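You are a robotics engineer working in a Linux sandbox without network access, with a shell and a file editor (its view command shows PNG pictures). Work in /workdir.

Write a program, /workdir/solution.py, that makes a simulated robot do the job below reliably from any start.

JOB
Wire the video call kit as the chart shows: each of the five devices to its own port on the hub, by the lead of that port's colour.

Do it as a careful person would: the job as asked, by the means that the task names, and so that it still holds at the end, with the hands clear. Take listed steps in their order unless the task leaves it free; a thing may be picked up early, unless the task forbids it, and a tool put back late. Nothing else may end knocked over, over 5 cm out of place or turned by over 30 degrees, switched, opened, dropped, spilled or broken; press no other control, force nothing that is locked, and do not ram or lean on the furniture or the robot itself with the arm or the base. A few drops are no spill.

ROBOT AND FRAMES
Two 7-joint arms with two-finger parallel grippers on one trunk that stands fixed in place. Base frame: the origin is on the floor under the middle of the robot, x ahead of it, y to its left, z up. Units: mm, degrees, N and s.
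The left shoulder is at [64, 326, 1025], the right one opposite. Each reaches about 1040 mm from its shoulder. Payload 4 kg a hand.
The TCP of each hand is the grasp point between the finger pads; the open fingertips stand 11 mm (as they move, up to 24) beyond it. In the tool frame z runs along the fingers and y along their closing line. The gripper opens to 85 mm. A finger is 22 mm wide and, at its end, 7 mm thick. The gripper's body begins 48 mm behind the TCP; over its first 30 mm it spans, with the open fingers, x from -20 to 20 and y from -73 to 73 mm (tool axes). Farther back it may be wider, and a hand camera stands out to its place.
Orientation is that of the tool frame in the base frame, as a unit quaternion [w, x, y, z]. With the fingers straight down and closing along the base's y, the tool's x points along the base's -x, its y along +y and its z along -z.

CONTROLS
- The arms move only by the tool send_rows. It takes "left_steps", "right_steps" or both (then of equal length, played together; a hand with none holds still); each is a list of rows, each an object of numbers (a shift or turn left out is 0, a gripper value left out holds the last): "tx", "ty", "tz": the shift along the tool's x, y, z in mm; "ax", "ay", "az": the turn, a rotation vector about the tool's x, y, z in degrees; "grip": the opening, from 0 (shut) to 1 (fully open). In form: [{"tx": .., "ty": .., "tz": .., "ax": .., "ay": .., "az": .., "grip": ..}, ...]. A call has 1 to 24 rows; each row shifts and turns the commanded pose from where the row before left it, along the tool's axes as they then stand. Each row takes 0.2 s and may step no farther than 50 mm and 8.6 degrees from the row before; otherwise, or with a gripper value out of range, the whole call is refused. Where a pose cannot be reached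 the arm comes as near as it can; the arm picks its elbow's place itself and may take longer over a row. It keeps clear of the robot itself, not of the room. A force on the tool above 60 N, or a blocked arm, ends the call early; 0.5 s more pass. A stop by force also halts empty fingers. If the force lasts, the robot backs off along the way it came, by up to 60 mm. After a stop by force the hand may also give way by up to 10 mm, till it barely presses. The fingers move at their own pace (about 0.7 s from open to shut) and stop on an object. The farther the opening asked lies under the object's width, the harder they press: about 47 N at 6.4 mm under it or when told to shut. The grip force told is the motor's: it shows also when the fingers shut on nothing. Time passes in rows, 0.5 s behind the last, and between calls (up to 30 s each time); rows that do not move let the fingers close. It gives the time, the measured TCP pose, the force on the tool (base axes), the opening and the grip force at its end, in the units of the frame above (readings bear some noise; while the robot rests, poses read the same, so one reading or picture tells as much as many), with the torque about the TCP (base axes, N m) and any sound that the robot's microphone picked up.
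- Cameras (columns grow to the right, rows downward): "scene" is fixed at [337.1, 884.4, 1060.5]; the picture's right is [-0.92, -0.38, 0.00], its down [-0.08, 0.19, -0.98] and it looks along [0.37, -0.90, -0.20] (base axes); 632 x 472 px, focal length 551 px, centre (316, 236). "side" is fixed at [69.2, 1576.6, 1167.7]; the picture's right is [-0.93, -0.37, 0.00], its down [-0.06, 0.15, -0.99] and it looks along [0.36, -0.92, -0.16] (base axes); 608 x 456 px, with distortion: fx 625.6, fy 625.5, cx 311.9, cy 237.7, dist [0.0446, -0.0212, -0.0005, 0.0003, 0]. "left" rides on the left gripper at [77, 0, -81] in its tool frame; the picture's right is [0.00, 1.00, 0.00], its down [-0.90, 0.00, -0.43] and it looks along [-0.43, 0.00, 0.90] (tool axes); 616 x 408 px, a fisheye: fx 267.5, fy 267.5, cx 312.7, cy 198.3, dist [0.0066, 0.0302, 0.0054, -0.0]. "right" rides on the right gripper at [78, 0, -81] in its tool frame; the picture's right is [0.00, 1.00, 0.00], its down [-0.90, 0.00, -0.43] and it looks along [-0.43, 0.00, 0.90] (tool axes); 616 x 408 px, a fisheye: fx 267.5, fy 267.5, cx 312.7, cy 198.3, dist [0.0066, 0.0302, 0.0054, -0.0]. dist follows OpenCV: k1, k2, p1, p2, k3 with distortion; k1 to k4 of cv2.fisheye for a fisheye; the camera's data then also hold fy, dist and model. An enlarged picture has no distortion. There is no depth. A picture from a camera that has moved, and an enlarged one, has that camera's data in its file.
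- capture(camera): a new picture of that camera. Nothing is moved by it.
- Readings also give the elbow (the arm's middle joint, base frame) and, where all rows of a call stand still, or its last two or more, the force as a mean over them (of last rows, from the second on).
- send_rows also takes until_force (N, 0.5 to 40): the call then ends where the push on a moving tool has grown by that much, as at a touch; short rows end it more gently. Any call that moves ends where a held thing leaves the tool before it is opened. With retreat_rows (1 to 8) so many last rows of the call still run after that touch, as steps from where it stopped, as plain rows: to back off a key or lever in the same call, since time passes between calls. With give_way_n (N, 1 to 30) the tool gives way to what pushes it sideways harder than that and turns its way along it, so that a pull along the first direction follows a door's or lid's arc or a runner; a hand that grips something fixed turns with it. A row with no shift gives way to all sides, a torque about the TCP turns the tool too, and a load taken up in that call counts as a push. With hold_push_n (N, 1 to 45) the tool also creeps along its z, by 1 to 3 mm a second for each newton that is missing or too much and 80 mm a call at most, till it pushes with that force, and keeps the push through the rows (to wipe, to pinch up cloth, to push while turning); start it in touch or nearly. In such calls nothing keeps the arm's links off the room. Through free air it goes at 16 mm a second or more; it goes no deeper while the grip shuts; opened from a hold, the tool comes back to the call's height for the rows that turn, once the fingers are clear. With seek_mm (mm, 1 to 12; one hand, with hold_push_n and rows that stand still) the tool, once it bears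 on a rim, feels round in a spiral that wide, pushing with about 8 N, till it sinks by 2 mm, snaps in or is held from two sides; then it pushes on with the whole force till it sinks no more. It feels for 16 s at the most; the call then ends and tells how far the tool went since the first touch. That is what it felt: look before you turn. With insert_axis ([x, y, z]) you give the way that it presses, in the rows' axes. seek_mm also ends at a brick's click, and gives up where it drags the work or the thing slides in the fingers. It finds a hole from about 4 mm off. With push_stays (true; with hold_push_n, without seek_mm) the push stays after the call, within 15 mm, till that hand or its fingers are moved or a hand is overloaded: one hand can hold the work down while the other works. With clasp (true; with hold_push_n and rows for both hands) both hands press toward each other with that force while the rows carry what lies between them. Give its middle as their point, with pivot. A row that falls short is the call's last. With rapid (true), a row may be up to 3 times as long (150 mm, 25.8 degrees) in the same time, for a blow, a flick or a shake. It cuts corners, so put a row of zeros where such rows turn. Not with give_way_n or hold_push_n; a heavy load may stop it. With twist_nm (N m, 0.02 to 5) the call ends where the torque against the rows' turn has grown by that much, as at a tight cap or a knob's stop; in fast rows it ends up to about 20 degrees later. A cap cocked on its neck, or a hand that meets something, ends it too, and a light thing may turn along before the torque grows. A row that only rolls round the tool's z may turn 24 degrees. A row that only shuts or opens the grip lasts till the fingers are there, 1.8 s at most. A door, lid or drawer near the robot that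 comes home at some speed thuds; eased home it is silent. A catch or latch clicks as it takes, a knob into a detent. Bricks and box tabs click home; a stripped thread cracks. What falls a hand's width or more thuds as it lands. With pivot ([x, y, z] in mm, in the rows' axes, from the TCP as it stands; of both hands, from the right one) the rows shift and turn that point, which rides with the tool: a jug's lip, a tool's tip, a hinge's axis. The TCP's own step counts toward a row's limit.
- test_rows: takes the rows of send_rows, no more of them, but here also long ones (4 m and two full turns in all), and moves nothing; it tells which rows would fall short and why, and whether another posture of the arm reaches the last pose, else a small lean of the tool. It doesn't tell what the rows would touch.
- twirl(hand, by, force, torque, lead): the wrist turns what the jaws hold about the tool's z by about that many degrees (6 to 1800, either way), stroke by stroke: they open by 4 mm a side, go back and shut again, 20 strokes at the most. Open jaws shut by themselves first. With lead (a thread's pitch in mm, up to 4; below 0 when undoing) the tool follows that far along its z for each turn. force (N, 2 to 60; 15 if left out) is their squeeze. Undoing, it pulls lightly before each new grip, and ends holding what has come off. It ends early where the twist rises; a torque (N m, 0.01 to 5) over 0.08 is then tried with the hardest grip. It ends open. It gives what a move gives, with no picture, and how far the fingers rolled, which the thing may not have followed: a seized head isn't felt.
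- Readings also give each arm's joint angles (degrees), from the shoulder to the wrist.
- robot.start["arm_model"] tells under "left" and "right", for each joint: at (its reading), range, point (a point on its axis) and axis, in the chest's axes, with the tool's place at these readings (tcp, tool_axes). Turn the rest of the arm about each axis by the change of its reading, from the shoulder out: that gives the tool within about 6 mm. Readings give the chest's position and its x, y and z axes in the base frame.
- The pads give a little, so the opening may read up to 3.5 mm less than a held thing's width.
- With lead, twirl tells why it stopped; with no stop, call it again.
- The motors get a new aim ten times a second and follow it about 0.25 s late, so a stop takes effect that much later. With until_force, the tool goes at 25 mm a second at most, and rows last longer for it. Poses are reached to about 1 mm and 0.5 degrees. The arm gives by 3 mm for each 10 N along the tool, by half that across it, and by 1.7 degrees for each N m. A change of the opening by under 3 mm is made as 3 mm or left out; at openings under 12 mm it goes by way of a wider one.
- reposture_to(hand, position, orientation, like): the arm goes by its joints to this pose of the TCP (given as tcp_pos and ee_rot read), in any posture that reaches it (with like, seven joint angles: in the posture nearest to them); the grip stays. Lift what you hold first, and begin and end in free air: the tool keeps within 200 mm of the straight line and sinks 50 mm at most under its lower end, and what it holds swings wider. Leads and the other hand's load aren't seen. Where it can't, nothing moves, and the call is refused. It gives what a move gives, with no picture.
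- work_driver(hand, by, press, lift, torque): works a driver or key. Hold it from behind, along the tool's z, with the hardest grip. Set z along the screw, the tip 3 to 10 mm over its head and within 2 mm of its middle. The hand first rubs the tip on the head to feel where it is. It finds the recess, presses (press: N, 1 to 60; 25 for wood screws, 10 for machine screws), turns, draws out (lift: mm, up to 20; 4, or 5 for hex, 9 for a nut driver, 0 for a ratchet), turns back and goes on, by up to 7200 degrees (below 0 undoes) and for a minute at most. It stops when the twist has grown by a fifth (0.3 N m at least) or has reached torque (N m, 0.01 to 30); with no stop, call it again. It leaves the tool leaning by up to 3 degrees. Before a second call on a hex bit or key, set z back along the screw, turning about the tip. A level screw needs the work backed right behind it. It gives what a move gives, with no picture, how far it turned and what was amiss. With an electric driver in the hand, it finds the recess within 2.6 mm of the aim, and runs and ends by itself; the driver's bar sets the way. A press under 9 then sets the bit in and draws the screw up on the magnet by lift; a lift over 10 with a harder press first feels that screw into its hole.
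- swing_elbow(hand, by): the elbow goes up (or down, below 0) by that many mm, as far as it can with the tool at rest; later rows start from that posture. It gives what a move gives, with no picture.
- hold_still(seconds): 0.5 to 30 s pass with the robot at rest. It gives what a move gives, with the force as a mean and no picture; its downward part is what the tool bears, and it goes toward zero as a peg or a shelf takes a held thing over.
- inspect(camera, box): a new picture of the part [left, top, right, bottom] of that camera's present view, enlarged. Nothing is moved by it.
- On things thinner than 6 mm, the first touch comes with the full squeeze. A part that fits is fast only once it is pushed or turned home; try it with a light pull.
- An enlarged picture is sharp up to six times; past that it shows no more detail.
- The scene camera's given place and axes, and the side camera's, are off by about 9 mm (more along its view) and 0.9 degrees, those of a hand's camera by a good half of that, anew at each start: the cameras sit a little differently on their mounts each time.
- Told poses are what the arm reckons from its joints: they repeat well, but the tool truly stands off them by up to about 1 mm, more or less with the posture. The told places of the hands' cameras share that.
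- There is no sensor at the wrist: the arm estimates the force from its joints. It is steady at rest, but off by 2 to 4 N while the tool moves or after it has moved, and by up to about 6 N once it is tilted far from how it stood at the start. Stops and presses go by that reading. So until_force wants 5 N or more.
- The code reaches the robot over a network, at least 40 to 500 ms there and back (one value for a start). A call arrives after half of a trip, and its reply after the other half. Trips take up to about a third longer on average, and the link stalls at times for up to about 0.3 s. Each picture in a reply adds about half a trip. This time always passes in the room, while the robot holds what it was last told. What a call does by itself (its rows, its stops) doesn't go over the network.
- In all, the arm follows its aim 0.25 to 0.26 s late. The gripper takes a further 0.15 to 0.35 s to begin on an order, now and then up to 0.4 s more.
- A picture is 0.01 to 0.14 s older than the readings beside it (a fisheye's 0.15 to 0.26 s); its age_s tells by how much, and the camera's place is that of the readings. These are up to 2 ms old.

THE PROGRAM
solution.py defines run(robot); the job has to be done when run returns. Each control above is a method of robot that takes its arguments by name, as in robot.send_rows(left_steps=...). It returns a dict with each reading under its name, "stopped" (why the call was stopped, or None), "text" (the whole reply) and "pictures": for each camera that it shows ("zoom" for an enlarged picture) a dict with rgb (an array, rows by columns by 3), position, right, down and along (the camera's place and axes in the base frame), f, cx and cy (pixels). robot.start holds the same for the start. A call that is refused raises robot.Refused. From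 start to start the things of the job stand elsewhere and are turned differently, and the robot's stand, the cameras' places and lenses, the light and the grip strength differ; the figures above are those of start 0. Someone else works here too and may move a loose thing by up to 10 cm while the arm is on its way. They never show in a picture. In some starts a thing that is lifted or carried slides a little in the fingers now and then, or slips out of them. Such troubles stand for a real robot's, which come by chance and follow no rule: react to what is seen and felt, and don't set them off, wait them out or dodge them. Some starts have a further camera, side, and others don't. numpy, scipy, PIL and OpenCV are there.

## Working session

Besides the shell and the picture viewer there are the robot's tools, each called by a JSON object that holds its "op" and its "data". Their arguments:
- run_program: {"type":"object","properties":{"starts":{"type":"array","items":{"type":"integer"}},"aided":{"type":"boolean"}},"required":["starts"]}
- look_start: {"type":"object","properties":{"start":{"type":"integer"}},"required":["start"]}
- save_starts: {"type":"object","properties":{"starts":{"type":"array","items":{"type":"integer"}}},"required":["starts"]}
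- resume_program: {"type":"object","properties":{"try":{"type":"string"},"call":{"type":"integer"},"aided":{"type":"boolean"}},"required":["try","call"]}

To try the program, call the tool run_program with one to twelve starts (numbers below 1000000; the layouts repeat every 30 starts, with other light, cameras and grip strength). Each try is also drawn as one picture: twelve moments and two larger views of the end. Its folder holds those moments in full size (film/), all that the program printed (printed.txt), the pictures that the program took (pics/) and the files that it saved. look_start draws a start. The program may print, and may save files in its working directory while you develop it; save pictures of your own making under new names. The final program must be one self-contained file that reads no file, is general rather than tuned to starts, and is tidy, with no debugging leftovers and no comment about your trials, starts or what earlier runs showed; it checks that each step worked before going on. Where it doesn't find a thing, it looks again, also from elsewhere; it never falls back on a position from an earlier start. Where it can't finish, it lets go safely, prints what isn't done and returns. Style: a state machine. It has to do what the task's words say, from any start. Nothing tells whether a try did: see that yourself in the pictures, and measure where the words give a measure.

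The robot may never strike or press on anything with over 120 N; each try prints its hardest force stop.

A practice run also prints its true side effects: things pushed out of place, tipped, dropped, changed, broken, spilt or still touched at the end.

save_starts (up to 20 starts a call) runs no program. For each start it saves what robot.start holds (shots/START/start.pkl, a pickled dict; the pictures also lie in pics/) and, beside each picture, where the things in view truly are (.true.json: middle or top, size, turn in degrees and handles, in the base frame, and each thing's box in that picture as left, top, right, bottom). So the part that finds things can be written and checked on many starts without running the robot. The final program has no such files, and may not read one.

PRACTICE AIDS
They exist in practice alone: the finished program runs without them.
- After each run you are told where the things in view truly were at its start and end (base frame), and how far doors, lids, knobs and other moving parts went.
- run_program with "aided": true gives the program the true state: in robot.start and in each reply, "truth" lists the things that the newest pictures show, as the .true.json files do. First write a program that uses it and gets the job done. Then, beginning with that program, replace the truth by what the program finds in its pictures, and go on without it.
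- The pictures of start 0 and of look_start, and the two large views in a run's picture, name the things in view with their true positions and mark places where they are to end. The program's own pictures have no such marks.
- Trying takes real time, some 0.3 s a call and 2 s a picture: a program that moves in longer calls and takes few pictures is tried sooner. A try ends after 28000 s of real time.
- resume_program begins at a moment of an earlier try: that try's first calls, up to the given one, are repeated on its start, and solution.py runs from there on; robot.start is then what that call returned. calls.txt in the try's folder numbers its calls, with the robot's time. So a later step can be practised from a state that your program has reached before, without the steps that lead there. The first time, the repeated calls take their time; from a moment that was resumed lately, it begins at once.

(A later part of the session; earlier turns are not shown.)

{"op": "run_program", "data": {"starts": [374,375,376,377,378,379,380,381,382,383,384,385]}}

```text
start 374: the program ran to its end; ended at 1210 s after 492 calls; force stops 0; side effects: none; picture: runs/019_start374/film.png
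truly, at the start (base frame, mm): blue lead middle [642.0, 277.0, 742.0]; blue plug middle [634.0, 410.0, 745.0], turned 3.0 degrees; blue plug middle [678.0, 412.0, 745.0], turned 3.0 degrees; yellow lead middle [536.0, -233.0, 743.0]; yellow plug middle [514.0, -128.0, 747.0], turned 0.0 degrees; yellow plug middle [558.0, -129.0, 747.0], turned 0.0 degrees; green lead middle [606.0, -14.0, 743.0]; green plug middle [594.0, 84.0, 747.0], turned 26.0 degrees; green plug middle [634.0, 104.0, 747.0], turned 26.0 degrees; red lead middle [625.0, 207.0, 745.0]; red plug middle [634.0, 327.0, 746.0], turned -6.0 degrees; red plug middle [677.0, 323.0, 746.0], turned -6.0 degrees; white lead middle [672.0, -147.0, 742.0]; white plug middle [638.0, -2.0, 746.0], turned 23.0 degrees; white plug middle [678.0, 16.0, 746.0], turned 23.0 degrees
truly, at the end (base frame, mm): blue lead middle [604.0, 303.0, 761.0]; blue plug middle [689.0, 154.0, 782.0], turned -91.0 degrees; blue plug middle [689.0, 449.0, 782.0], turned -88.0 degrees; yellow lead middle [591.0, 258.0, 763.0]; yellow plug middle [691.0, 317.0, 782.0], turned -90.0 degrees; yellow plug middle [690.0, 198.0, 782.0], turned -90.0 degrees; green lead middle [594.0, 26.0, 760.0]; green plug middle [691.0, 109.0, 782.0], turned -89.0 degrees; green plug middle [691.0, -90.0, 782.0], turned -91.0 degrees; red lead middle [584.0, -90.0, 765.0]; red plug middle [692.0, 22.0, 782.0], turned -90.0 degrees; red plug middle [692.0, -208.0, 782.0], turned -90.0 degrees; white lead middle [610.0, -138.0, 761.0]; white plug middle [689.0, -335.0, 782.0], turned -92.0 degrees; white plug middle [689.0, 66.0, 782.0], turned -90.0 degrees

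start 375: the program ran to its end; ended at 1446 s after 522 calls; force stops 0; side effects: none; picture: runs/019_start375/film.png
truly, at the start (base frame, mm): blue lead middle [616.0, 347.0, 743.0]; blue plug middle [626.0, 487.0, 745.0], turned -23.0 degrees; blue plug middle [667.0, 470.0, 745.0], turned -23.0 degrees; yellow lead middle [492.0, -138.0, 742.0]; yellow plug middle [520.0, -35.0, 747.0], turned -27.0 degrees; yellow plug middle [559.0, -55.0, 747.0], turned -27.0 degrees; green lead middle [489.0, 111.0, 742.0]; green plug middle [519.0, 227.0, 747.0], turned -25.0 degrees; green plug middle [559.0, 209.0, 747.0], turned -25.0 degrees; red lead middle [656.0, 251.0, 743.0]; red plug middle [634.0, 374.0, 746.0], turned 0.0 degrees; red plug middle [678.0, 374.0, 746.0], turned 0.0 degrees; white lead middle [621.0, -50.0, 742.0]; white plug middle [618.0, 113.0, 746.0], turned -22.0 degrees; white plug middle [659.0, 97.0, 746.0], turned -22.0 degrees
truly, at the end (base frame, mm): blue lead middle [582.0, 341.0, 759.0]; blue plug middle [690.0, 500.0, 782.0], turned -90.0 degrees; blue plug middle [689.0, 204.0, 782.0], turned -91.0 degrees; yellow lead middle [598.0, 293.0, 774.0]; yellow plug middle [690.0, 368.0, 782.0], turned 90.0 degrees; yellow plug middle [691.0, 248.0, 782.0], turned -90.0 degrees; green lead middle [585.0, 59.0, 763.0]; green plug middle [691.0, 160.0, 782.0], turned -90.0 degrees; green plug middle [691.0, -40.0, 782.0], turned -91.0 degrees; red lead middle [584.0, -42.0, 762.0]; red plug middle [692.0, 72.0, 782.0], turned -89.0 degrees; red plug middle [692.0, -158.0, 782.0], turned -90.0 degrees; white lead middle [626.0, -100.0, 759.0]; white plug middle [689.0, 115.0, 782.0], turned -90.0 degrees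; white plug middle [689.0, -285.0, 782.0], turned -90.0 degrees

start 376: the program ran to its end; ended at 1497 s after 578 calls; force stops 0; side effects: none; picture: runs/019_start376/film.png
truly, at the start (base frame, mm): blue lead middle [632.0, 257.0, 742.0]; blue plug middle [623.0, 379.0, 745.0], turned -8.0 degrees; blue plug middle [667.0, 373.0, 745.0], turned -8.0 degrees; yellow lead middle [610.0, -243.0, 743.0]; yellow plug middle [585.0, -138.0, 747.0], turned 2.0 degrees; yellow plug middle [629.0, -137.0, 747.0], turned 2.0 degrees; green lead middle [601.0, 51.0, 743.0]; green plug middle [602.0, 160.0, 747.0], turned 6.0 degrees; green plug middle [646.0, 165.0, 747.0], turned 6.0 degrees; red lead middle [597.0, 371.0, 743.0]; red plug middle [601.0, 477.0, 746.0], turned 15.0 degrees; red plug middle [644.0, 488.0, 746.0], turned 15.0 degrees; white lead middle [668.0, -143.0, 743.0]; white plug middle [621.0, 2.0, 746.0], turned 22.0 degrees; white plug middle [662.0, 19.0, 746.0], turned 22.0 degrees
truly, at the end (base frame, mm): blue lead middle [592.0, 368.0, 760.0]; blue plug middle [689.0, 204.0, 781.0], turned -91.0 degrees; blue plug middle [690.0, 500.0, 782.0], turned 90.0 degrees; yellow lead middle [602.0, 308.0, 768.0]; yellow plug middle [692.0, 248.0, 782.0], turned -90.0 degrees; yellow plug middle [692.0, 368.0, 782.0], turned -90.0 degrees; green lead middle [589.0, 69.0, 760.0]; green plug middle [691.0, 159.0, 782.0], turned -89.0 degrees; green plug middle [691.0, -40.0, 782.0], turned -91.0 degrees; red lead middle [591.0, -25.0, 764.0]; red plug middle [691.0, 72.0, 782.0], turned -90.0 degrees; red plug middle [691.0, -158.0, 782.0], turned -91.0 degrees; white lead middle [616.0, -83.0, 767.0]; white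 plug middle [689.0, -284.0, 782.0], turned -92.0 degrees; white plug middle [689.0, 116.0, 782.0], turned 90.0 degrees

start 377: the program ran to its end; ended at 1449 s after 697 calls; force stops 0; side effects: none; picture: runs/019_start377/film.png
truly, at the start (base frame, mm): blue lead middle [647.0, 206.0, 742.0]; blue plug middle [621.0, 311.0, 745.0], turned 29.0 degrees; blue plug middle [660.0, 332.0, 745.0], turned 29.0 degrees; yellow lead middle [545.0, -211.0, 746.0]; yellow plug middle [514.0, -109.0, 747.0], turned 5.0 degrees; yellow plug middle [557.0, -104.0, 747.0], turned 3.0 degrees; green lead middle [580.0, -2.0, 743.0]; green plug middle [586.0, 106.0, 747.0], turned 4.0 degrees; green plug middle [630.0, 109.0, 747.0], turned 4.0 degrees; red lead middle [576.0, 302.0, 743.0]; red plug middle [549.0, 424.0, 746.0], turned 2.0 degrees; red plug middle [593.0, 426.0, 746.0], turned 2.0 degrees; white lead middle [578.0, -156.0, 742.0]; white plug middle [638.0, -8.0, 746.0], turned -30.0 degrees; white plug middle [676.0, -30.0, 746.0], turned -27.0 degrees
truly, at the end (base frame, mm): blue lead middle [611.0, 314.0, 764.0]; blue plug middle [689.0, 154.0, 782.0], turned -91.0 degrees; blue plug middle [689.0, 450.0, 782.0], turned 90.0 degrees; yellow lead middle [620.0, 273.0, 765.0]; yellow plug middle [692.0, 318.0, 782.0], turned -90.0 degrees; yellow plug middle [691.0, 198.0, 782.0], turned -90.0 degrees; green lead middle [590.0, 5.0, 762.0]; green plug middle [691.0, 109.0, 782.0], turned -89.0 degrees; green plug middle [691.0, -90.0, 782.0], turned -91.0 degrees; red lead middle [583.0, -92.0, 767.0]; red plug middle [691.0, 22.0, 782.0], turned -90.0 degrees; red plug middle [692.0, -208.0, 782.0], turned -90.0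 degrees; white lead middle [594.0, -134.0, 763.0]; white plug middle [689.0, -335.0, 782.0], turned -91.0 degrees; white plug middle [689.0, 65.0, 782.0], turned -88.0 degrees

start 378: the program ran to its end; ended at 1165 s after 487 calls; force stops 0; side effects: none; picture: runs/019_start378/film.png
truly, at the start (base frame, mm): blue lead middle [669.0, 239.0, 742.0]; blue plug middle [624.0, 363.0, 745.0], turned 21.0 degrees; blue plug middle [665.0, 379.0, 745.0], turned 21.0 degrees; yellow lead middle [576.0, -205.0, 743.0]; yellow plug middle [547.0, -102.0, 747.0], turned 3.0 degrees; yellow plug middle [591.0, -99.0, 747.0], turned 3.0 degrees; green lead middle [488.0, 53.0, 742.0]; green plug middle [535.0, 164.0, 747.0], turned -33.0 degrees; green plug middle [571.0, 140.0, 747.0], turned -33.0 degrees; red lead middle [602.0, 392.0, 743.0]; red plug middle [615.0, 504.0, 746.0], turned 4.0 degrees; red plug middle [659.0, 506.0, 746.0], turned 4.0 degrees; white lead middle [650.0, -118.0, 742.0]; white plug middle [638.0, 36.0, 746.0], turned 7.0 degrees; white plug middle [681.0, 42.0, 746.0], turned 7.0 degrees
truly, at the end (base frame, mm): blue lead middle [584.0, 312.0, 771.0]; blue plug middle [689.0, 449.0, 782.0], turned -89.0 degrees; blue plug middle [689.0, 154.0, 782.0], turned 89.0 degrees; yellow lead middle [590.0, 258.0, 770.0]; yellow plug middle [692.0, 318.0, 782.0], turned -90.0 degrees; yellow plug middle [691.0, 198.0, 782.0], turned -90.0 degrees; green lead middle [617.0, 3.0, 770.0]; green plug middle [691.0, 109.0, 782.0], turned -89.0 degrees; green plug middle [691.0, -90.0, 782.0], turned -90.0 degrees; red lead middle [588.0, -80.0, 763.0]; red plug middle [692.0, 22.0, 782.0], turned -90.0 degrees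; red plug middle [691.0, -208.0, 782.0], turned -90.0 degrees; white lead middle [581.0, -137.0, 757.0]; white plug middle [689.0, -335.0, 781.0], turned -90.0 degrees; white plug middle [688.0, 65.0, 781.0], turned 91.0 degrees

start 379: the program ran to its end; ended at 1567 s after 593 calls; force stops 0; side effects: none; picture: runs/019_start379/film.png
truly, at the start (base frame, mm): blue lead middle [608.0, 394.0, 742.0]; blue plug middle [615.0, 532.0, 745.0], turned -12.0 degrees; blue plug middle [658.0, 522.0, 745.0], turned -12.0 degrees; yellow lead middle [589.0, -159.0, 743.0]; yellow plug middle [540.0, -64.0, 747.0], turned 15.0 degrees; yellow plug middle [583.0, -52.0, 747.0], turned 15.0 degrees; green lead middle [596.0, 70.0, 743.0]; green plug middle [550.0, 163.0, 747.0], turned 40.0 degrees; green plug middle [584.0, 191.0, 747.0], turned 40.0 degrees; red lead middle [492.0, 354.0, 741.0]; red plug middle [527.0, 474.0, 746.0], turned -27.0 degrees; red plug middle [566.0, 455.0, 746.0], turned -27.0 degrees; white lead middle [636.0, -4.0, 742.0]; white plug middle [644.0, 159.0, 746.0], turned -28.0 degrees; white plug middle [683.0, 138.0, 746.0], turned -28.0 degrees
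truly, at the end (base frame, mm): blue lead middle [600.0, 403.0, 770.0]; blue plug middle [689.0, 255.0, 782.0], turned -92.0 degrees; blue plug middle [689.0, 550.0, 782.0], turned -90.0 degrees; yellow lead middle [592.0, 360.0, 763.0]; yellow plug middle [691.0, 418.0, 782.0], turned -90.0 degrees; yellow plug middle [691.0, 298.0, 782.0], turned -91.0 degrees; green lead middle [590.0, 122.0, 760.0]; green plug middle [691.0, 210.0, 782.0], turned -89.0 degrees; green plug middle [691.0, 10.0, 782.0], turned -89.0 degrees; red lead middle [584.0, 7.0, 762.0]; red plug middle [691.0, 122.0, 782.0], turned -90.0 degrees; red plug middle [692.0, -108.0, 782.0], turned -90.0 degrees; white lead middle [622.0, -45.0, 755.0]; white plug middle [689.0, -234.0, 782.0], turned -91.0 degrees; white plug middle [689.0, 166.0, 782.0], turned 90.0 degrees

start 380: the program ran to its end; ended at 1292 s after 562 calls; force stops 0; side effects: none; picture: runs/019_start380/film.png
truly, at the start (base frame, mm): blue lead middle [572.0, 140.0, 742.0]; blue plug middle [610.0, 272.0, 745.0], turned -25.0 degrees; blue plug middle [650.0, 253.0, 745.0], turned -25.0 degrees; yellow lead middle [560.0, -279.0, 743.0]; yellow plug middle [539.0, -174.0, 747.0], turned -3.0 degrees; yellow plug middle [584.0, -175.0, 747.0], turned 1.0 degrees; green lead middle [600.0, -62.0, 743.0]; green plug middle [565.0, 37.0, 747.0], turned 30.0 degrees; green plug middle [600.0, 62.0, 747.0], turned 29.0 degrees; red lead middle [588.0, 267.0, 743.0]; red plug middle [539.0, 377.0, 746.0], turned 19.0 degrees; red plug middle [580.0, 391.0, 746.0], turned 19.0 degrees; white lead middle [593.0, -265.0, 743.0]; white plug middle [637.0, -114.0, 746.0], turned -27.0 degrees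; white plug middle [679.0, -128.0, 746.0], turned -25.0 degrees
truly, at the end (base frame, mm): blue lead middle [580.0, 253.0, 765.0]; blue plug middle [689.0, 399.0, 782.0], turned -88.0 degrees; blue plug middle [689.0, 104.0, 782.0], turned -91.0 degrees; yellow lead middle [590.0, 211.0, 773.0]; yellow plug middle [691.0, 267.0, 782.0], turned -89.0 degrees; yellow plug middle [691.0, 148.0, 782.0], turned -91.0 degrees; green lead middle [594.0, -34.0, 763.0]; green plug middle [691.0, 59.0, 782.0], turned -89.0 degrees; green plug middle [691.0, -140.0, 782.0], turned -91.0 degrees; red lead middle [605.0, -146.0, 771.0]; red plug middle [691.0, -258.0, 782.0], turned -90.0 degrees; red plug middle [691.0, -28.0, 782.0], turned -90.0 degrees; white lead middle [573.0, -183.0, 769.0]; white plug middle [689.0, 15.0, 781.0], turned -87.0 degrees; white plug middle [689.0, -385.0, 782.0], turned 90.0 degrees

start 381: the program ran to its end; ended at 1940 s after 739 calls; force stops 0; side effects: none; picture: runs/019_start381/film.png
truly, at the start (base frame, mm): blue lead middle [622.0, 200.0, 742.0]; blue plug middle [641.0, 303.0, 745.0], turned 7.0 degrees; blue plug middle [685.0, 308.0, 745.0], turned 7.0 degrees; yellow lead middle [563.0, -289.0, 743.0]; yellow plug middle [537.0, -185.0, 747.0], turned 2.0 degrees; yellow plug middle [581.0, -184.0, 747.0], turned 2.0 degrees; green lead middle [610.0, -19.0, 743.0]; green plug middle [595.0, 96.0, 747.0], turned 4.0 degrees; green plug middle [639.0, 99.0, 747.0], turned 4.0 degrees; red lead middle [632.0, 375.0, 743.0]; red plug middle [621.0, 472.0, 746.0], turned 31.0 degrees; red plug middle [659.0, 495.0, 746.0], turned 31.0 degrees; white lead middle [647.0, -199.0, 742.0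]; white plug middle [638.0, -40.0, 746.0], turned -5.0 degrees; white plug middle [682.0, -44.0, 746.0], turned -5.0 degrees
truly, at the end (base frame, mm): blue lead middle [608.0, 304.0, 767.0]; blue plug middle [689.0, 154.0, 782.0], turned -90.0 degrees; blue plug middle [690.0, 450.0, 782.0], turned 90.0 degrees; yellow lead middle [643.0, 224.0, 763.0]; yellow plug middle [691.0, 198.0, 782.0], turned -91.0 degrees; yellow plug middle [692.0, 318.0, 782.0], turned -90.0 degrees; green lead middle [597.0, 8.0, 767.0]; green plug middle [691.0, 109.0, 782.0], turned -89.0 degrees; green plug middle [691.0, -90.0, 782.0], turned -91.0 degrees; red lead middle [588.0, -78.0, 764.0]; red plug middle [692.0, 22.0, 782.0], turned -89.0 degrees; red plug middle [691.0, -208.0, 782.0], turned -90.0 degrees; white lead middle [590.0, -133.0, 760.0]; white plug middle [689.0, -334.0, 782.0], turned -93.0 degrees; white plug middle [689.0, 66.0, 782.0], turned 90.0 degrees

start 382: the program ran to its end; ended at 1811 s after 671 calls; force stops 0; side effects: none; picture: runs/019_start382/film.png
truly, at the start (base frame, mm): blue lead middle [663.0, 320.0, 742.0]; blue plug middle [626.0, 452.0, 746.0], turned 6.0 degrees; blue plug middle [670.0, 457.0, 745.0], turned 6.0 degrees; yellow lead middle [546.0, -228.0, 743.0]; yellow plug middle [545.0, -121.0, 747.0], turned -11.0 degrees; yellow plug middle [588.0, -130.0, 747.0], turned -11.0 degrees; green lead middle [571.0, 107.0, 743.0]; green plug middle [520.0, 215.0, 747.0], turned 14.0 degrees; green plug middle [563.0, 226.0, 747.0], turned 14.0 degrees; red lead middle [593.0, 473.0, 742.0]; red plug middle [632.0, 525.0, 746.0], turned 28.0 degrees; red plug middle [670.0, 546.0, 746.0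], turned 28.0 degrees; white lead middle [671.0, -118.0, 742.0]; white plug middle [629.0, 24.0, 746.0], turned 27.0 degrees; white plug middle [668.0, 44.0, 746.0], turned 27.0 degrees
truly, at the end (base frame, mm): blue lead middle [602.0, 351.0, 763.0]; blue plug middle [690.0, 204.0, 782.0], turned -91.0 degrees; blue plug middle [690.0, 500.0, 782.0], turned -90.0 degrees; yellow lead middle [604.0, 308.0, 762.0]; yellow plug middle [691.0, 248.0, 782.0], turned -91.0 degrees; yellow plug middle [692.0, 367.0, 782.0], turned -90.0 degrees; green lead middle [631.0, 51.0, 769.0]; green plug middle [691.0, 159.0, 782.0], turned -89.0 degrees; green plug middle [691.0, -40.0, 782.0], turned -90.0 degrees; red lead middle [600.0, -15.0, 759.0]; red plug middle [692.0, 71.0, 782.0], turned -89.0 degrees; red plug middle [690.0, -158.0, 782.0], turned -90.0 degrees; white lead middle [574.0, -78.0, 770.0]; white plug middle [689.0, 115.0, 782.0], turned -89.0 degrees; white plug middle [689.0, -285.0, 782.0], turned 90.0 degrees

start 383: the program ran to its end; ended at 2182 s after 789 calls; force stops 0; side effects: none; picture: runs/019_start383/film.png
truly, at the start (base frame, mm): blue lead middle [600.0, 420.0, 742.0]; blue plug middle [648.0, 551.0, 745.0], turned -36.0 degrees; blue plug middle [684.0, 525.0, 746.0], turned -36.0 degrees; yellow lead middle [546.0, -145.0, 743.0]; yellow plug middle [509.0, -44.0, 747.0], turned 8.0 degrees; yellow plug middle [552.0, -38.0, 747.0], turned 8.0 degrees; green lead middle [646.0, 87.0, 743.0]; green plug middle [584.0, 189.0, 747.0], turned 21.0 degrees; green plug middle [625.0, 205.0, 747.0], turned 21.0 degrees; red lead middle [508.0, 364.0, 742.0]; red plug middle [546.0, 483.0, 746.0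], turned -28.0 degrees; red plug middle [585.0, 463.0, 746.0], turned -28.0 degrees; white lead middle [676.0, -39.0, 743.0]; white plug middle [639.0, 104.0, 746.0], turned 28.0 degrees; white plug middle [678.0, 124.0, 746.0], turned 28.0 degrees
truly, at the end (base frame, mm): blue lead middle [601.0, 402.0, 765.0]; blue plug middle [689.0, 254.0, 782.0], turned -92.0 degrees; blue plug middle [689.0, 550.0, 782.0], turned -90.0 degrees; yellow lead middle [592.0, 357.0, 761.0]; yellow plug middle [692.0, 417.0, 782.0], turned -90.0 degrees; yellow plug middle [692.0, 298.0, 782.0], turned -90.0 degrees; green lead middle [614.0, 77.0, 770.0]; green plug middle [691.0, 209.0, 782.0], turned 91.0 degrees; green plug middle [691.0, 9.0, 782.0], turned -89.0 degrees; red lead middle [591.0, -16.0, 762.0]; red plug middle [692.0, 122.0, 782.0], turned -90.0 degrees; red plug middle [691.0, -108.0, 782.0], turned -90.0 degrees; white lead middle [577.0, -42.0, 760.0]; white plug middle [689.0, -235.0, 781.0], turned 89.0 degrees; white plug middle [689.0, 165.0, 782.0], turned 90.0 degrees

start 384: the program ran to its end; ended at 1290 s after 567 calls; force stops 0; side effects: none; picture: runs/019_start384/film.png
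truly, at the start (base frame, mm): blue lead middle [641.0, 277.0, 742.0]; blue plug middle [631.0, 414.0, 745.0], turned -5.0 degrees; blue plug middle [675.0, 410.0, 745.0], turned -5.0 degrees; yellow lead middle [555.0, -231.0, 743.0]; yellow plug middle [516.0, -132.0, 747.0], turned 9.0 degrees; yellow plug middle [559.0, -125.0, 747.0], turned 9.0 degrees; green lead middle [572.0, 41.0, 743.0]; green plug middle [530.0, 149.0, 747.0], turned 19.0 degrees; green plug middle [572.0, 163.0, 747.0], turned 19.0 degrees; red lead middle [593.0, 357.0, 743.0]; red plug middle [568.0, 475.0, 746.0], turned 12.0 degrees; red plug middle [611.0, 483.0, 746.0], turned 12.0 degrees; white lead middle [619.0, -123.0, 742.0]; white plug middle [610.0, 37.0, 746.0], turned -5.0 degrees; white plug middle [654.0, 33.0, 746.0], turned -5.0 degrees
truly, at the end (base frame, mm): blue lead middle [579.0, 301.0, 760.0]; blue plug middle [689.0, 449.0, 782.0], turned -88.0 degrees; blue plug middle [689.0, 154.0, 782.0], turned -90.0 degrees; yellow lead middle [600.0, 260.0, 764.0]; yellow plug middle [690.0, 198.0, 782.0], turned -91.0 degrees; yellow plug middle [691.0, 318.0, 782.0], turned -89.0 degrees; green lead middle [623.0, 4.0, 766.0]; green plug middle [691.0, 110.0, 782.0], turned -89.0 degrees; green plug middle [691.0, -90.0, 782.0], turned -90.0 degrees; red lead middle [605.0, -94.0, 764.0]; red plug middle [692.0, -208.0, 782.0], turned -91.0 degrees; red plug middle [692.0, 22.0, 782.0], turned -90.0 degrees; white lead middle [589.0, -136.0, 759.0]; white plug middle [689.0, -335.0, 781.0], turned -90.0 degrees; white plug middle [689.0, 66.0, 782.0], turned -90.0 degrees

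start 385: the program ran to its end; ended at 1179 s after 596 calls; force stops 0; side effects: none; picture: runs/019_start385/film.png
truly, at the start (base frame, mm): blue lead middle [635.0, 78.0, 742.0]; blue plug middle [607.0, 195.0, 745.0], turned 3.0 degrees; blue plug middle [651.0, 197.0, 745.0], turned 3.0 degrees; yellow lead middle [566.0, -315.0, 743.0]; yellow plug middle [526.0, -215.0, 747.0], turned 10.0 degrees; yellow plug middle [570.0, -208.0, 747.0], turned 10.0 degrees; green lead middle [564.0, -110.0, 743.0]; green plug middle [549.0, 2.0, 747.0], turned 1.0 degrees; green plug middle [593.0, 2.0, 747.0], turned 1.0 degrees; red lead middle [612.0, 237.0, 743.0]; red plug middle [636.0, 317.0, 746.0], turned 22.0 degrees; red plug middle [676.0, 333.0, 746.0], turned 22.0 degrees; white lead middle [638.0, -183.0, 742.0]; white plug middle [645.0, -21.0, 746.0], turned -19.0 degrees; white plug middle [686.0, -35.0, 746.0], turned -18.0 degrees
truly, at the end (base frame, mm): blue lead middle [586.0, 204.0, 756.0]; blue plug middle [689.0, 349.0, 782.0], turned -89.0 degrees; blue plug middle [689.0, 54.0, 782.0], turned -91.0 degrees; yellow lead middle [532.0, 179.0, 740.0]; yellow plug middle [691.0, 218.0, 782.0], turned 90.0 degrees; yellow plug middle [463.0, 175.0, 606.0], turned -152.0 degrees; green lead middle [594.0, -106.0, 764.0]; green plug middle [691.0, 9.0, 782.0], turned -89.0 degrees; green plug middle [691.0, -190.0, 782.0], turned -91.0 degrees; red lead middle [592.0, -197.0, 770.0]; red plug middle [692.0, -308.0, 782.0], turned -90.0 degrees; red plug middle [691.0, -78.0, 781.0], turned 89.0 degrees; white lead middle [594.0, -231.0, 765.0]; white plug middle [689.0, -435.0, 782.0], turned -91.0 degrees;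 white plug middle [689.0, -34.0, 782.0], turned -89.0 degrees
Not done: 1 of the yellow lead's plugs are not in their ports.
```

```bash
cd /workdir && cp solution.py tmp/solution_019.py && ./py mv.py $(ls runs | grep ^019) | sed 's/ c(z[5-8] p-\?[0-3])//; s/ g0.1 / /; s/wire //; s/  */ /g'
```

```text
##### 019_start374
119 l blue [635 410] -> 153 [580 439] w16.9 e4/9@9 SEAT
279 l blue [589 398] -> 450 g0.3 w16.9 e3/9@10 SEAT
362 l yellow [514 -131] -> 317 [560 183] g3.3 c(z10 p-1) w16.1 e6/13@15 SEAT
480 l yellow [554 176] -> 197 w16.1 e8/12@9 SEAT
569 r green [635 102] -> -92 g4.7 w16.4 e8/14@16 SEAT
664 l green [585 55] -> 109 c(z10 p-2) w16.1 e5/14@18 SEAT
765 r white [637 -2] -> -337 [580 -76] g10.6 c(z10 p-0) w21.6 e2/10@26 SEAT
950 r white [562 -85] -> 65 c(z9 p1) w20.8 e0/10@24 SEAT
1081 l red [555 439] -> 21 [559 -239] w12.0 e9/14@9 SEAT
1253 r red [557 -239] -> -209 w12.0 e5/14@12 SEAT
##### 019_start375
128 l blue [667 471] -> 204 g10.4 w18.0 e1/10@15 SEAT
260 l blue [614 341] -> 500 g5.9 w16.8 e3/10@16 SEAT
379 r white [659 98] -> -285 g16.8 w21.6 e3/11@15 SEAT
486 l white [618 109] -> 116 w20.8 e3/10@18 SEAT
586 l red [634 373] -> 72 [580 -188] w12.0 e8/15@16 SEAT
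770 r red [559 -150] -> -158 w11.6 e8/15@23 SEAT
881 r green [559 208] -> -40 [580 145] w16.0 e4/14@18 SEAT
1055 l green [556 137] -> 160 w16.0 e6/14@14 SEAT
1174 pull r yellow cord [533 -106] [580 -206] [0 1] 56] g0.0 w2.8
1264 l yellow [595 -210] -> 248 [600 358] g21.7 w16.8 e3/15@16 SEAT
1424 l yellow [592 404] -> 368 g1.6 w16.0 e4/13@16 SEAT
##### 019_start376
123 r green [647 163] -> -40 g4.7 c(z11 p-1) w16.7 g-4 e4/14@21 SEAT
223 l green [590 133] -> 160 w16.0 g4 e4/12@14 SEAT
317 pull r white cord [643 -88] [580 -63] [-0 1] 94] g3.5 w1.1 LOST
385 r white [559 -73] -> -286 [560 -26] c(z10 p-9) w20.7 e2/9@16 SEAT
546 r white [583 -59] -> 116 c(z6 p4) w21.3 e1/10@30 SEAT
669 l red [602 475] -> 72 [560 -63] w12.0 e8/13@8 SEAT
842 r red [570 -83] -> -159 c(z13 p-1) w11.2 g-6 e9/14@11 SEAT
948 l blue [624 380] -> 204 [580 489] w16.7 e4/9@7 SEAT
1099 l blue [562 423] -> 500 c(z4 p-0) w17.3 e3/10@15 SEAT
1197 move r yellow [584 -141] [560 -191] 90 0] g5.2 w16.0
1258 move r yellow [555 -182] [560 -107] 90 0] g2.3 w16.0
1328 l yellow [559 -111] -> 248 [600 383] g9.7 w16.0 e8/13@8 SEAT
1458 l yellow [604 329] -> 368 g0.2 c(z9 p-10) w16.0 e8/13@9 SEAT
##### 019_start377
95 r green [629 107] -> -90 c(z9 p1) w16.1 e8/14@10 SEAT
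191 l green [598 110] -> 110 w16.1 e7/13@9 SEAT
275 r white [636 -8] -> -335 [600 25] w20.9 e2/11@24 SEAT
428 l white [572 -20] -> 66 g2.9 c(z12 p-12) w21.1 e1/10@31 SEAT
536 l red [549 422] -> 22 [620 -138] w12.0 e8/13@10 SEAT
693 r red [608 -151] -> -208 g2.7 c(z9 p-10) w12.0 e1/14@16 SEAT
791 l blue [621 312] -> 154 [580 439] g5.3 w16.8 e3/9@8 SEAT
930 l blue [591 404] -> 450 w16.8 e3/9@8 SEAT
1015 r yellow [531 -89] -> 198 [580 258] g14.8 
1056 pull r yellow cord [549 -179] [560 -304] [-0 1] 84] g2.5 w0.5
1096 r yellow [532 -89] -> 198 [580 258] g18.6 
1140 pull r yellow cord [549 -176] [560 -276] [-0 1] 82] g2.7 w0.7
1223 move r yellow [561 -286] [580 -386] 90 0] w16.1
1282 r yellow [579 -389] -> 198 [580 258] g8.1 c(z12 p-7) w16.1 STOPPED lay
1426 move r yellow [591 -301] [580 -376] -90 0] g0.7 c(z14 p-24) w16.1
1491 r yellow [580 -377] -> 198 [580 258] g8.1 w16.1 e7/14@10 SEAT
1620 l yellow [521 256] -> 318 c(z10 p-9) w16.1 e6/14@13 SEAT
##### 019_start378
108 r white [637 37] -> -335 [579 50] g4.7 w21.6 e1/11@26 SEAT
279 l white [556 12] -> 66 w20.8 e3/8@14 SEAT
361 l green [533 163] -> 110 w16.0 e4/12@14 SEAT
442 r green [626 177] -> -90 g4.5 w16.0 e7/14@10 SEAT
543 l blue [622 364] -> 450 [579 165] g1.5 w16.8 e4/9@6 SEAT
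685 l blue [566 188] -> 154 w16.8 e4/9@10 SEAT
782 l yellow [547 -104] -> 318 [579 108] g9.0 w16.0 e8/14@10 SEAT
939 l yellow [579 104] -> 198 w16.0 e4/14@19 SEAT
1051 l red [616 501] -> 22 [599 -163] w12.0 e9/14@11 SEAT
1223 r red [644 -205] -> -208 w12.0 e9/14@8 SEAT
##### 019_start379
125 l green [552 162] -> 210 w16.1
182 l yellow [540 -66] -> 418 [620 259] g0.7 w16.1 e7/14@18 SEAT
316 l yellow [611 260] -> 298 w16.1 e2/14@18 SEAT
401 l green [551 161] -> 210 w16.1 e9/14@13 SEAT
498 pull l green cord [584 177] [580 2] [-0 -1] 55] g0.0 w2.8
589 l green [598 18] -> 10 g0.6 w16.1 e6/14@13 SEAT
692 move r white [644 160] [580 -40] 60 0] g4.1 c(z11 p-0) w21.1
795 r white [573 -32] -> -236 [560 24] c(z11 p-1) w22.0 e2/12@28 SEAT
1002 l white [599 -50] -> 166 g4.1 w21.1 e3/10@15 SEAT
1134 l red [526 474] -> 122 [580 -163] c(z10 p-0) w12.1 e6/13@10 SEAT
1301 r red [564 -122] -> -108 w12.1 e1/15@22 SEAT
1398 l blue [616 533] -> 254 [560 539] g4.3 c(z4 p-1) w16.7 e2/9@15 SEAT
1529 l blue [529 488] -> 551 w16.7 e2/10@18 SEAT
##### 019_start380
113 r green [600 61] -> -140 w16.1 e3/14@18 SEAT
220 l green [565 36] -> 60 
222 pull r green cord [590 -16] [620 59] [-0 1] 58] g0.0 w3.2
302 l green [612 46] -> 60 w16.1 e7/13@11 SEAT
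381 l blue [610 273] -> 400 g2.1 w16.8 e4/9@9 SEAT
484 l blue [659 255] -> 104 w16.8 e3/9@19 SEAT
589 l yellow [539 -176] -> 268 [560 108] g4.7 w16.1 e4/13@12 SEAT
754 l yellow [520 136] -> 148 g0.4 c(z8 p-1 side)
770 move l yellow on side [519 132] [560 107] -30 -52] g0.3 c(z7 p-0 side) w14.0
870 l yellow [552 105] -> 148 w16.1 e7/13@9 SEAT
981 r white [649 -105] -> 16 [580 -394] g10.9 c(z9 p-1) w22.1 e2/10@28 SEAT
1189 r white [557 -394] -> -385 w20.7 e2/10@23 SEAT
1285 l red [582 394] -> -28 [600 -213] g2.2 w12.0 e8/14@10 SEAT
1466 r red [593 -136] -> -258 g1.4 c(z11 p-11) w12.0 e9/14@9 SEAT
##### 019_start381
122 r green [640 98] -> -90 g4.1 w16.0 e4/14@11 SEAT
223 l green [596 95] -> 110 w16.0 e4/13@11 SEAT
317 l blue [642 304] -> 154 [559 439] g7.2 w17.6 LOST
370 pull r white cord [631 -134] [580 -109] [-0 1] 96] g0.0 w2.8
445 r white [573 -117] -> -335 [560 75] c(z13 p-12) w21.3 g-5 e3/9@19 SEAT
617 r white [559 5] -> 66 g3.7 c(z13 p0 side)
634 move r white on side [560 5] [560 105] 90 -52] g3.2 c(z14 p-0 side) w12.0
686 pull r white cord [532 -78] [580 -104] [-0 1] 90] g0.0 w2.0
781 move r white on side [613 -120] [580 -95] 30 52] c(z12 p-3 side) w12.0
861 move r white on side [615 -120] [580 -95] 60 -52] c(z14 p-3 side) w12.0
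918 pull r white cord [506 -282] [580 -107] [-0 1] 193] g0.8 w2.5
1032 r white [626 -129] -> 66 w20.7 e-0/10@18 SEAT
1157 l red [622 471] -> 22 [600 -113] g1.7 w11.5 e10/15@9 SEAT
1326 r red [593 -53] -> -207 g2.3 c(z8 p-13) w11.5 e8/14@11 SEAT
1437 l blue [642 303] -> 154 [579 439] g4.1 w17.6 e0/10@11 SEAT
1572 l blue [604 376] -> 450 w16.8 e3/10@17 SEAT
1648 r yellow [537 -187] -> 198 [560 258] g10.5 c(z9 p-1) w16.0 e5/14@15 SEAT
1766 l yellow [634 253] -> 318 g29.8 BARRED31.6
1775 pull l yellow cord [612 184] [580 383] [-0 1] 73] g2.9 w2.5 STOPPED lay
1843 l yellow [645 286] -> 318 g21.6 c(z9 p-1) w16.8 e3/15@17 SEAT
##### 019_start382
112 l green [521 212] -> 159 g2.7 w16.0 e4/13@12 SEAT
215 l green [565 227] -> -41 c(z9 p-2) w16.0 e8/14@8 SEAT
318 l yellow [543 -125] -> 247 [581 358] c(z10 p-2) w16.0 e5/13@11 SEAT
440 l yellow [620 311] -> 367 g5.9 c(z9 p1) w16.0 g-3 e8/14@12 SEAT
536 l red [633 523] -> 71 [580 -164] g1.7 w11.6 e5/14@18 SEAT
721 r red [610 2] -> -159 g11.0 w0.0
777 r red [613 3] -> -159 g7.5 c(z2 p2) w11.6 g6 e2/19@2
902 reseat r red [685 -158] -> -159 g5.9 w11.9 e8/13@13 SEAT
988 l blue [626 450] -> 203 [581 514] c(z4 p-1) w16.7 e3/10@16 SEAT
1151 l blue [558 455] -> 499 w16.7 e4/10@8 SEAT
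1254 pull r white cord [643 -187] [580 -112] [0 1] 214] g3.5 w0.3
1298 pull r white cord [643 -187] [580 -112] [0 1] 214] g3.5 w0.3
1351 pull r white cord [643 -187] [580 -111] [0 1] 214] g3.5 w0.7
1446 r white [620 -123] -> 115 [579 -295] g30.4 w21.8
1505 r white [622 -121] -> 115 [579 -295] g21.3 w21.1 e3/11@13 SEAT
1669 r white [545 -209] -> -286 w20.7 e2/10@17 SEAT
##### 019_start383
134 l green [626 204] -> 10 g4.1 w16.1 e5/13@13 SEAT
261 l green [568 165] -> 210 w16.1 e8/13@12 SEAT
358 l yellow [509 -45] -> 418 [580 258] g3.3 w16.1 e2/14@18 SEAT
492 l yellow [566 258] -> 298 w16.1 e8/14@12 SEAT
584 l red [542 481] -> 122 [579 -163] w12.1 e5/14@19 SEAT
764 r red [562 -140] -> -108 w12.1 e7/14@11 SEAT
866 l blue [648 552] -> 254 [580 564] c(z4 p0) w17.2 e3/9@9 SEAT
1020 l blue [547 494] -> 550 w16.7 e2/9@10 SEAT
1132 pull r white cord [578 -30] [579 -155] [0 1] 184] g0.0 w2.9 STOPPED lay
1251 pull r white cord [632 -14] [579 -164] [0 1] 136] g1.2 w2.4 STOPPED lay
1380 pull r white cord [591 -74] [579 -174] [0 1] 166] g0.0 
1424 pull r white cord [590 -79] [579 -179] [0 1] 172] g0.0 
1464 pull r white cord [591 -75] [579 -175] [0 1] 167] g0.0 
1504 pull r white cord [591 -74] [579 -174] [0 1] 167] g0.0 
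1547 pull r white cord [591 -75] [579 -175] [0 1] 167] g0.0 
1587 l white [657 78] -> -235 [580 175] g78.8 c(z9 p-2) w22.0
1648 move l white [662 84] [559 110] 60 0] g10.5 c(z9 p4) w0.0
1700 l white [669 82] -> -235 [560 175] g24.4 c(z4 p3) w22.4 g5 e3/17@34 e1/1@18 e0/6@30
1969 r white [669 -240] -> -235 g9.1 w21.6 e2/13@28 SEAT
2066 l white [518 113] -> 166 w20.9 e3/11@26 SEAT
##### 019_start384
101 l green [531 147] -> 110 w16.0 e7/14@14 SEAT
192 r green [601 192] -> -90 g4.5 w16.5 e5/12@14 SEAT
293 l yellow [558 -126] -> 318 [559 208] g5.2 w16.5 e2/14@16 SEAT
419 pull l yellow cord [554 257] [579 132] [-0 -1] 46] g0.0 w2.0
499 l yellow [579 143] -> 198 w16.0 e4/13@13 SEAT
591 r white [609 38] -> -335 [579 75] g14.0 BARRED42.2
599 l red [611 482] -> 22 [559 -238] w12.0 e8/15@19 SEAT
764 r red [575 -60] -> -208 g0.3 w12.0 e9/14@11 SEAT
869 l blue [631 417] -> 450 [579 140] w16.8 e3/9@9 SEAT
1028 l blue [564 149] -> 154 g6.4 w16.8 e2/10@17 SEAT
1132 r white [609 38] -> -335 [579 75] g23.8 BARRED34.3
1138 pull r white cord [641 -128] [559 -177] [0 1] 162] g3.6 w0.5
1173 r white [610 42] -> -335 [579 75] g8.6 w22.0 e3/12@29 SEAT
1372 l white [543 11] -> 66 c(z9 p-17) w21.2 e1/10@13 SEAT
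##### 019_start385
109 r green [592 -1] -> -191 g1.6 c(z12 p-3) w16.5 g-4 e8/13@7 SEAT
202 l green [564 35] -> 10 g2.6 w16.0 e4/14@12 SEAT
290 r white [643 -20] -> -436 [599 -101] g4.5 c(z11 p1) w21.2 g-6 e1/11@27 SEAT
431 r white [570 -131] -> -34 g5.7 c(z12 p-7) w21.5 e3/10@14 SEAT
529 l blue [607 197] -> 350 g2.8 c(z2 p0) w17.2 g6 e4/10@9 SEAT
623 l blue [654 209] -> 54 c(z4 p-1) w16.8 e3/10@14 SEAT
716 pull r yellow cord [533 -263] [599 -63] [0 1] 47] g0.0 w2.8
812 l yellow [587 -85] -> 218 [619 133] g11.5 c(z17 p-18) w16.0 g-4 e7/14@12 SEAT
962 move l red [637 315] [619 140] 90 0] g4.1 w11.5
1043 r red [637 137] -> -78 [559 -388] c(z3 p2) w12.0 g5 e7/14@17 POP NOSEAT
1226 r red [654 -78] -> -310 [559 25] g8.6 c(z12 p-13) w12.0 e6/16@29 SEAT
1383 r red [620 -32] -> -78 g4.4 w12.0 e7/14@12 SEAT
```

```bash
cd /workdir && ./lg 019_start385 800 965; ./lg 019_start385 1130 1215; ./lg 019_start385 1440 2000; awk '$1>=1175 && $1<=1200' runs/019_start385/log.txt | cut -c1-200 | sed 's/J \[[^]]*\]//'
```

```text
 812 plan wire l yellow flat [587. -85.] -> 218 [array([619., 133.])] grip 11.5 cost 29.4
 821 close flat [588.6 -87.4 756.9] yaw 106.3 pitch -17.5 roll -1.0 [[1.0, 0.89], [0.85, 0.74]]
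 821 grip 28 [-1.9 0. 14.8] tilt 15 lean 0 cost 6.7
 830 touch False short 0.1
 837 width 16.0
 839 held yellow [-1.4, 0.7, 0.0, -0.5, 0.0, -1.3] tip [-1.4 0.1 0. ] score 0.00 w 16.0
 914 held yellow [0.4, 0.1, -0.1, 0.2, 0.0, 0.4] tip [ 0.4 0.3 -0.1] score 1.00 w 16.0
 922 gauge yellow short -3.8 hole None tip [ 3.8 0.3 -0.9] turn [ 0.1 -5.9 -0. ] score 1.00
 922 == ENTER
 931 ENTER yellow 0 depth 7.1 off [-0.4 -0.7] [ 3.1 1. -0.7]
 931 == PRESS
 933 PRESS yellow 0 depth 7.0 off [-0.5 -0.7] askew [ 0.3 -0.7 0.2] [-4.7 0.1 0.7] 
 936 PRESS yellow 1 depth 9.2 off [-0.1 -0.6] askew [-0.6 -0.4 -0.1] [-11.5 0.9 1.8] 
 939 PRESS yellow 2 depth 13.6 off [-0.7 -1.1] askew [0.2 0.1 0. ] [-12.4 -0.3 2.6] snap
 944 SEAT yellow ([-0.57, -0.3, -0.04], 'score 1.00')
 944 == SURVEY
 962 plan move l red round [637. 315.] -> None [array([619., 140.]), 90, 0] grip 4.1 cost 42.4
 1156 held red [-0.4, -0.5, 0.2, -0.1, -0.0, -0.3] tip [-0.4 -0.7 0.2] score 0.97 w 12.0
 1167 gauge red short 5.3 hole [0.0, 0.48, 0.46] tip [-5.3 0. 3.6] turn [ 0. 0.1 -0.1] score 1.00
 1167 == ENTER
 1178 ENTER red 0 depth 6.9 off [-0.1 0.5] [ 3.2 -0.1 -0.9]
 1178 == PRESS
 1180 PRESS red 0 depth 7.1 off [-0. 0.3] askew [ 1.7 -0.2 0.7] [-5.2 -0.4 1.9] 
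 1182 PRESS red 1 depth 8.1 off [0.1 0.3] askew [ 1.7 -1.7 0.6] [-8.2 -0.8 3.5] 
 1185 PRESS red 2 depth 8.2 off [0.1 0.4] askew [ 1. 0.3 -0.7] [-8. -0.1 4.1] 
 1186 PRESS red 3 depth 8.7 off [-0.1 0.2] askew [0.4 1.4 0.2] [-10.3 -0.3 3.8] 
 1188 PRESS red 4 depth 9.1 off [0.1 0.1] askew [ 1.6 -1. 0.8] [-13.8 -0.9 4.5] 
 1189 PRESS red 5 depth 9.7 off [-0.1 0.2] askew [ 0.8 0.7 -0.6] [-15.3 -1.7 5.2] 
 1191 PRESS red 6 depth 9.9 off [-0.1 0.1] askew [0.3 1.3 0.1] [-16.2 -1.1 5.1] 
 1193 PRESS red 7 depth 10.1 off [ 0. -0.1] askew [ 1.3 -0.9 0.5] [-19. -1. 4.2] 
 1195 PRESS red 8 depth 14.0 off [ 0. -0.1] askew [ 1. 0.5 -0.8] [-16.7 -1. 4.2] snap
 1205 SEAT red None
 1205 == SURVEY
 1443 gauge red short 2.3 hole [0.0, 0.69, 0.39] tip [-2.3 0.1 1.8] turn [-0. -1. -0.1] score 1.00
 1443 == ENTER
 1452 ENTER red 0 depth 7.3 off [-0.1 0.2] [ 4.5 0.6 -1.1]
 1452 == PRESS
 1454 PRESS red 0 depth 7.6 off [-0. 0.1] askew [ 0.3 -0.3 0.2] [-5.6 -1.9 1.3] 
 1458 PRESS red 1 depth 10.5 off [ 0.7 -0.2] askew [-0.1 0. -0.3] [-7.9 -1.9 2.4] 
 1462 PRESS red 2 depth 13.6 off [ 0.2 -1.5] askew [ 0.1 -0.4 -0. ] [-12.3 -1.8 0.3] snap
 1468 SEAT red ([-1.39, 1.2, -0.05], 'score 1.00')
 1468 == SURVEY
 1484 == SURVEY
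 1498 == SURVEY
 1513 == FINISH
 1178   . rows 18 {'until_force': 8} r [675.6 -78.  803. ] err [-0.   0.1 -0.5] 1.9 F [ 3.2 -0.1 -0.9] w 12.0 t 925.6  stopped in row 11 (right hand): the force o
 1178 ENTER red 0 depth 6.9 off [-0.1  0.5] [ 3.2 -0.1 -0.9]
 1178 == PRESS
 1180   . rows 6  r [676.  -77.3 803.1] err [-4.7  1.1 -0.1] 1.8 F [-5.2 -0.4  1.9] w 12.0 t 927.4   
 1180 PRESS red 0 depth 7.1 off [-0.   0.3] askew [ 1.7 -0.2  0.7] [-5.2 -0.4  1.9] 
 1182   . rows 6  r [677.5 -77.2 804. ] err [-8.1  2.2  1. ] 4.1 F [-8.2 -0.8  3.5] w 12.0 t 928.2   
 1182 PRESS red 1 depth 8.1 off [0.1 0.3] askew [ 1.7 -1.7  0.6] [-8.2 -0.8  3.5] 
 1185   . rows 7  r [676.9 -78.3 802.9] err [-13.2   2.    1. ] 4.7 F [-8.  -0.1  4.1] w 12.0 t 929.0   
 1185 PRESS red 2 depth 8.2 off [0.1 0.4] askew [ 1.   0.3 -0.7] [-8.  -0.1  4.1] 
 1186   . rows 7  r [677.  -78.1 802. ] err [-18.2   2.1  -0.1] 4.8 F [-10.3  -0.3   3.8] w 12.0 t 929.8   
 1186 PRESS red 3 depth 8.7 off [-0.1  0.2] askew [0.4 1.4 0.2] [-10.3  -0.3   3.8] 
 1188   . rows 6  r [678.3 -77.2 803.4] err [-22.4   3.2   0.4] 6.6 F [-13.8  -0.9   4.5] w 12.0 t 930.6   
 1188 PRESS red 4 depth 9.1 off [0.1 0.1] askew [ 1.6 -1.   0.8] [-13.8  -0.9   4.5] 
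 1189   . rows 7  r [678.3 -78.5 802.4] err [-27.1   2.8   0.1] 6.9 F [-15.3  -1.7   5.2] w 12.0 t 931.4   
 1189 PRESS red 5 depth 9.7 off [-0.1  0.2] askew [ 0.8  0.7 -0.6] [-15.3  -1.7   5.2] 
 1191   . rows 7  r [678.3 -78.2 801.9] err [-32.3   2.7  -0.8] 6.4 F [-16.2  -1.1   5.1] w 12.0 t 932.2   
 1191 PRESS red 6 depth 9.9 off [-0.1  0.1] askew [0.3 1.3 0.1] [-16.2  -1.1   5.1] 
 1193   . rows 6  r [679.2 -77.5 803.1] err [-36.8   3.6  -0.5] 7.4 F [-19.   -1.    4.2] w 12.0 t 933.1   
 1193 PRESS red 7 depth 10.1 off [ 0.  -0.1] askew [ 1.3 -0.9  0.5] [-19.   -1.    4.2] 
 1195   . rows 7  r [682.7 -78.4 802.2] err [-38.1   3.   -0.8] 7.0 F [-16.7  -1.    4.2] w 12.0 t 933.9   ['heard: snap']
 1195 PRESS red 8 depth 14.0 off [ 0.  -0.1] askew [ 1.   0.5 -0.8] [-16.7  -1.    4.2] snap
 1195 == RELEASE
```

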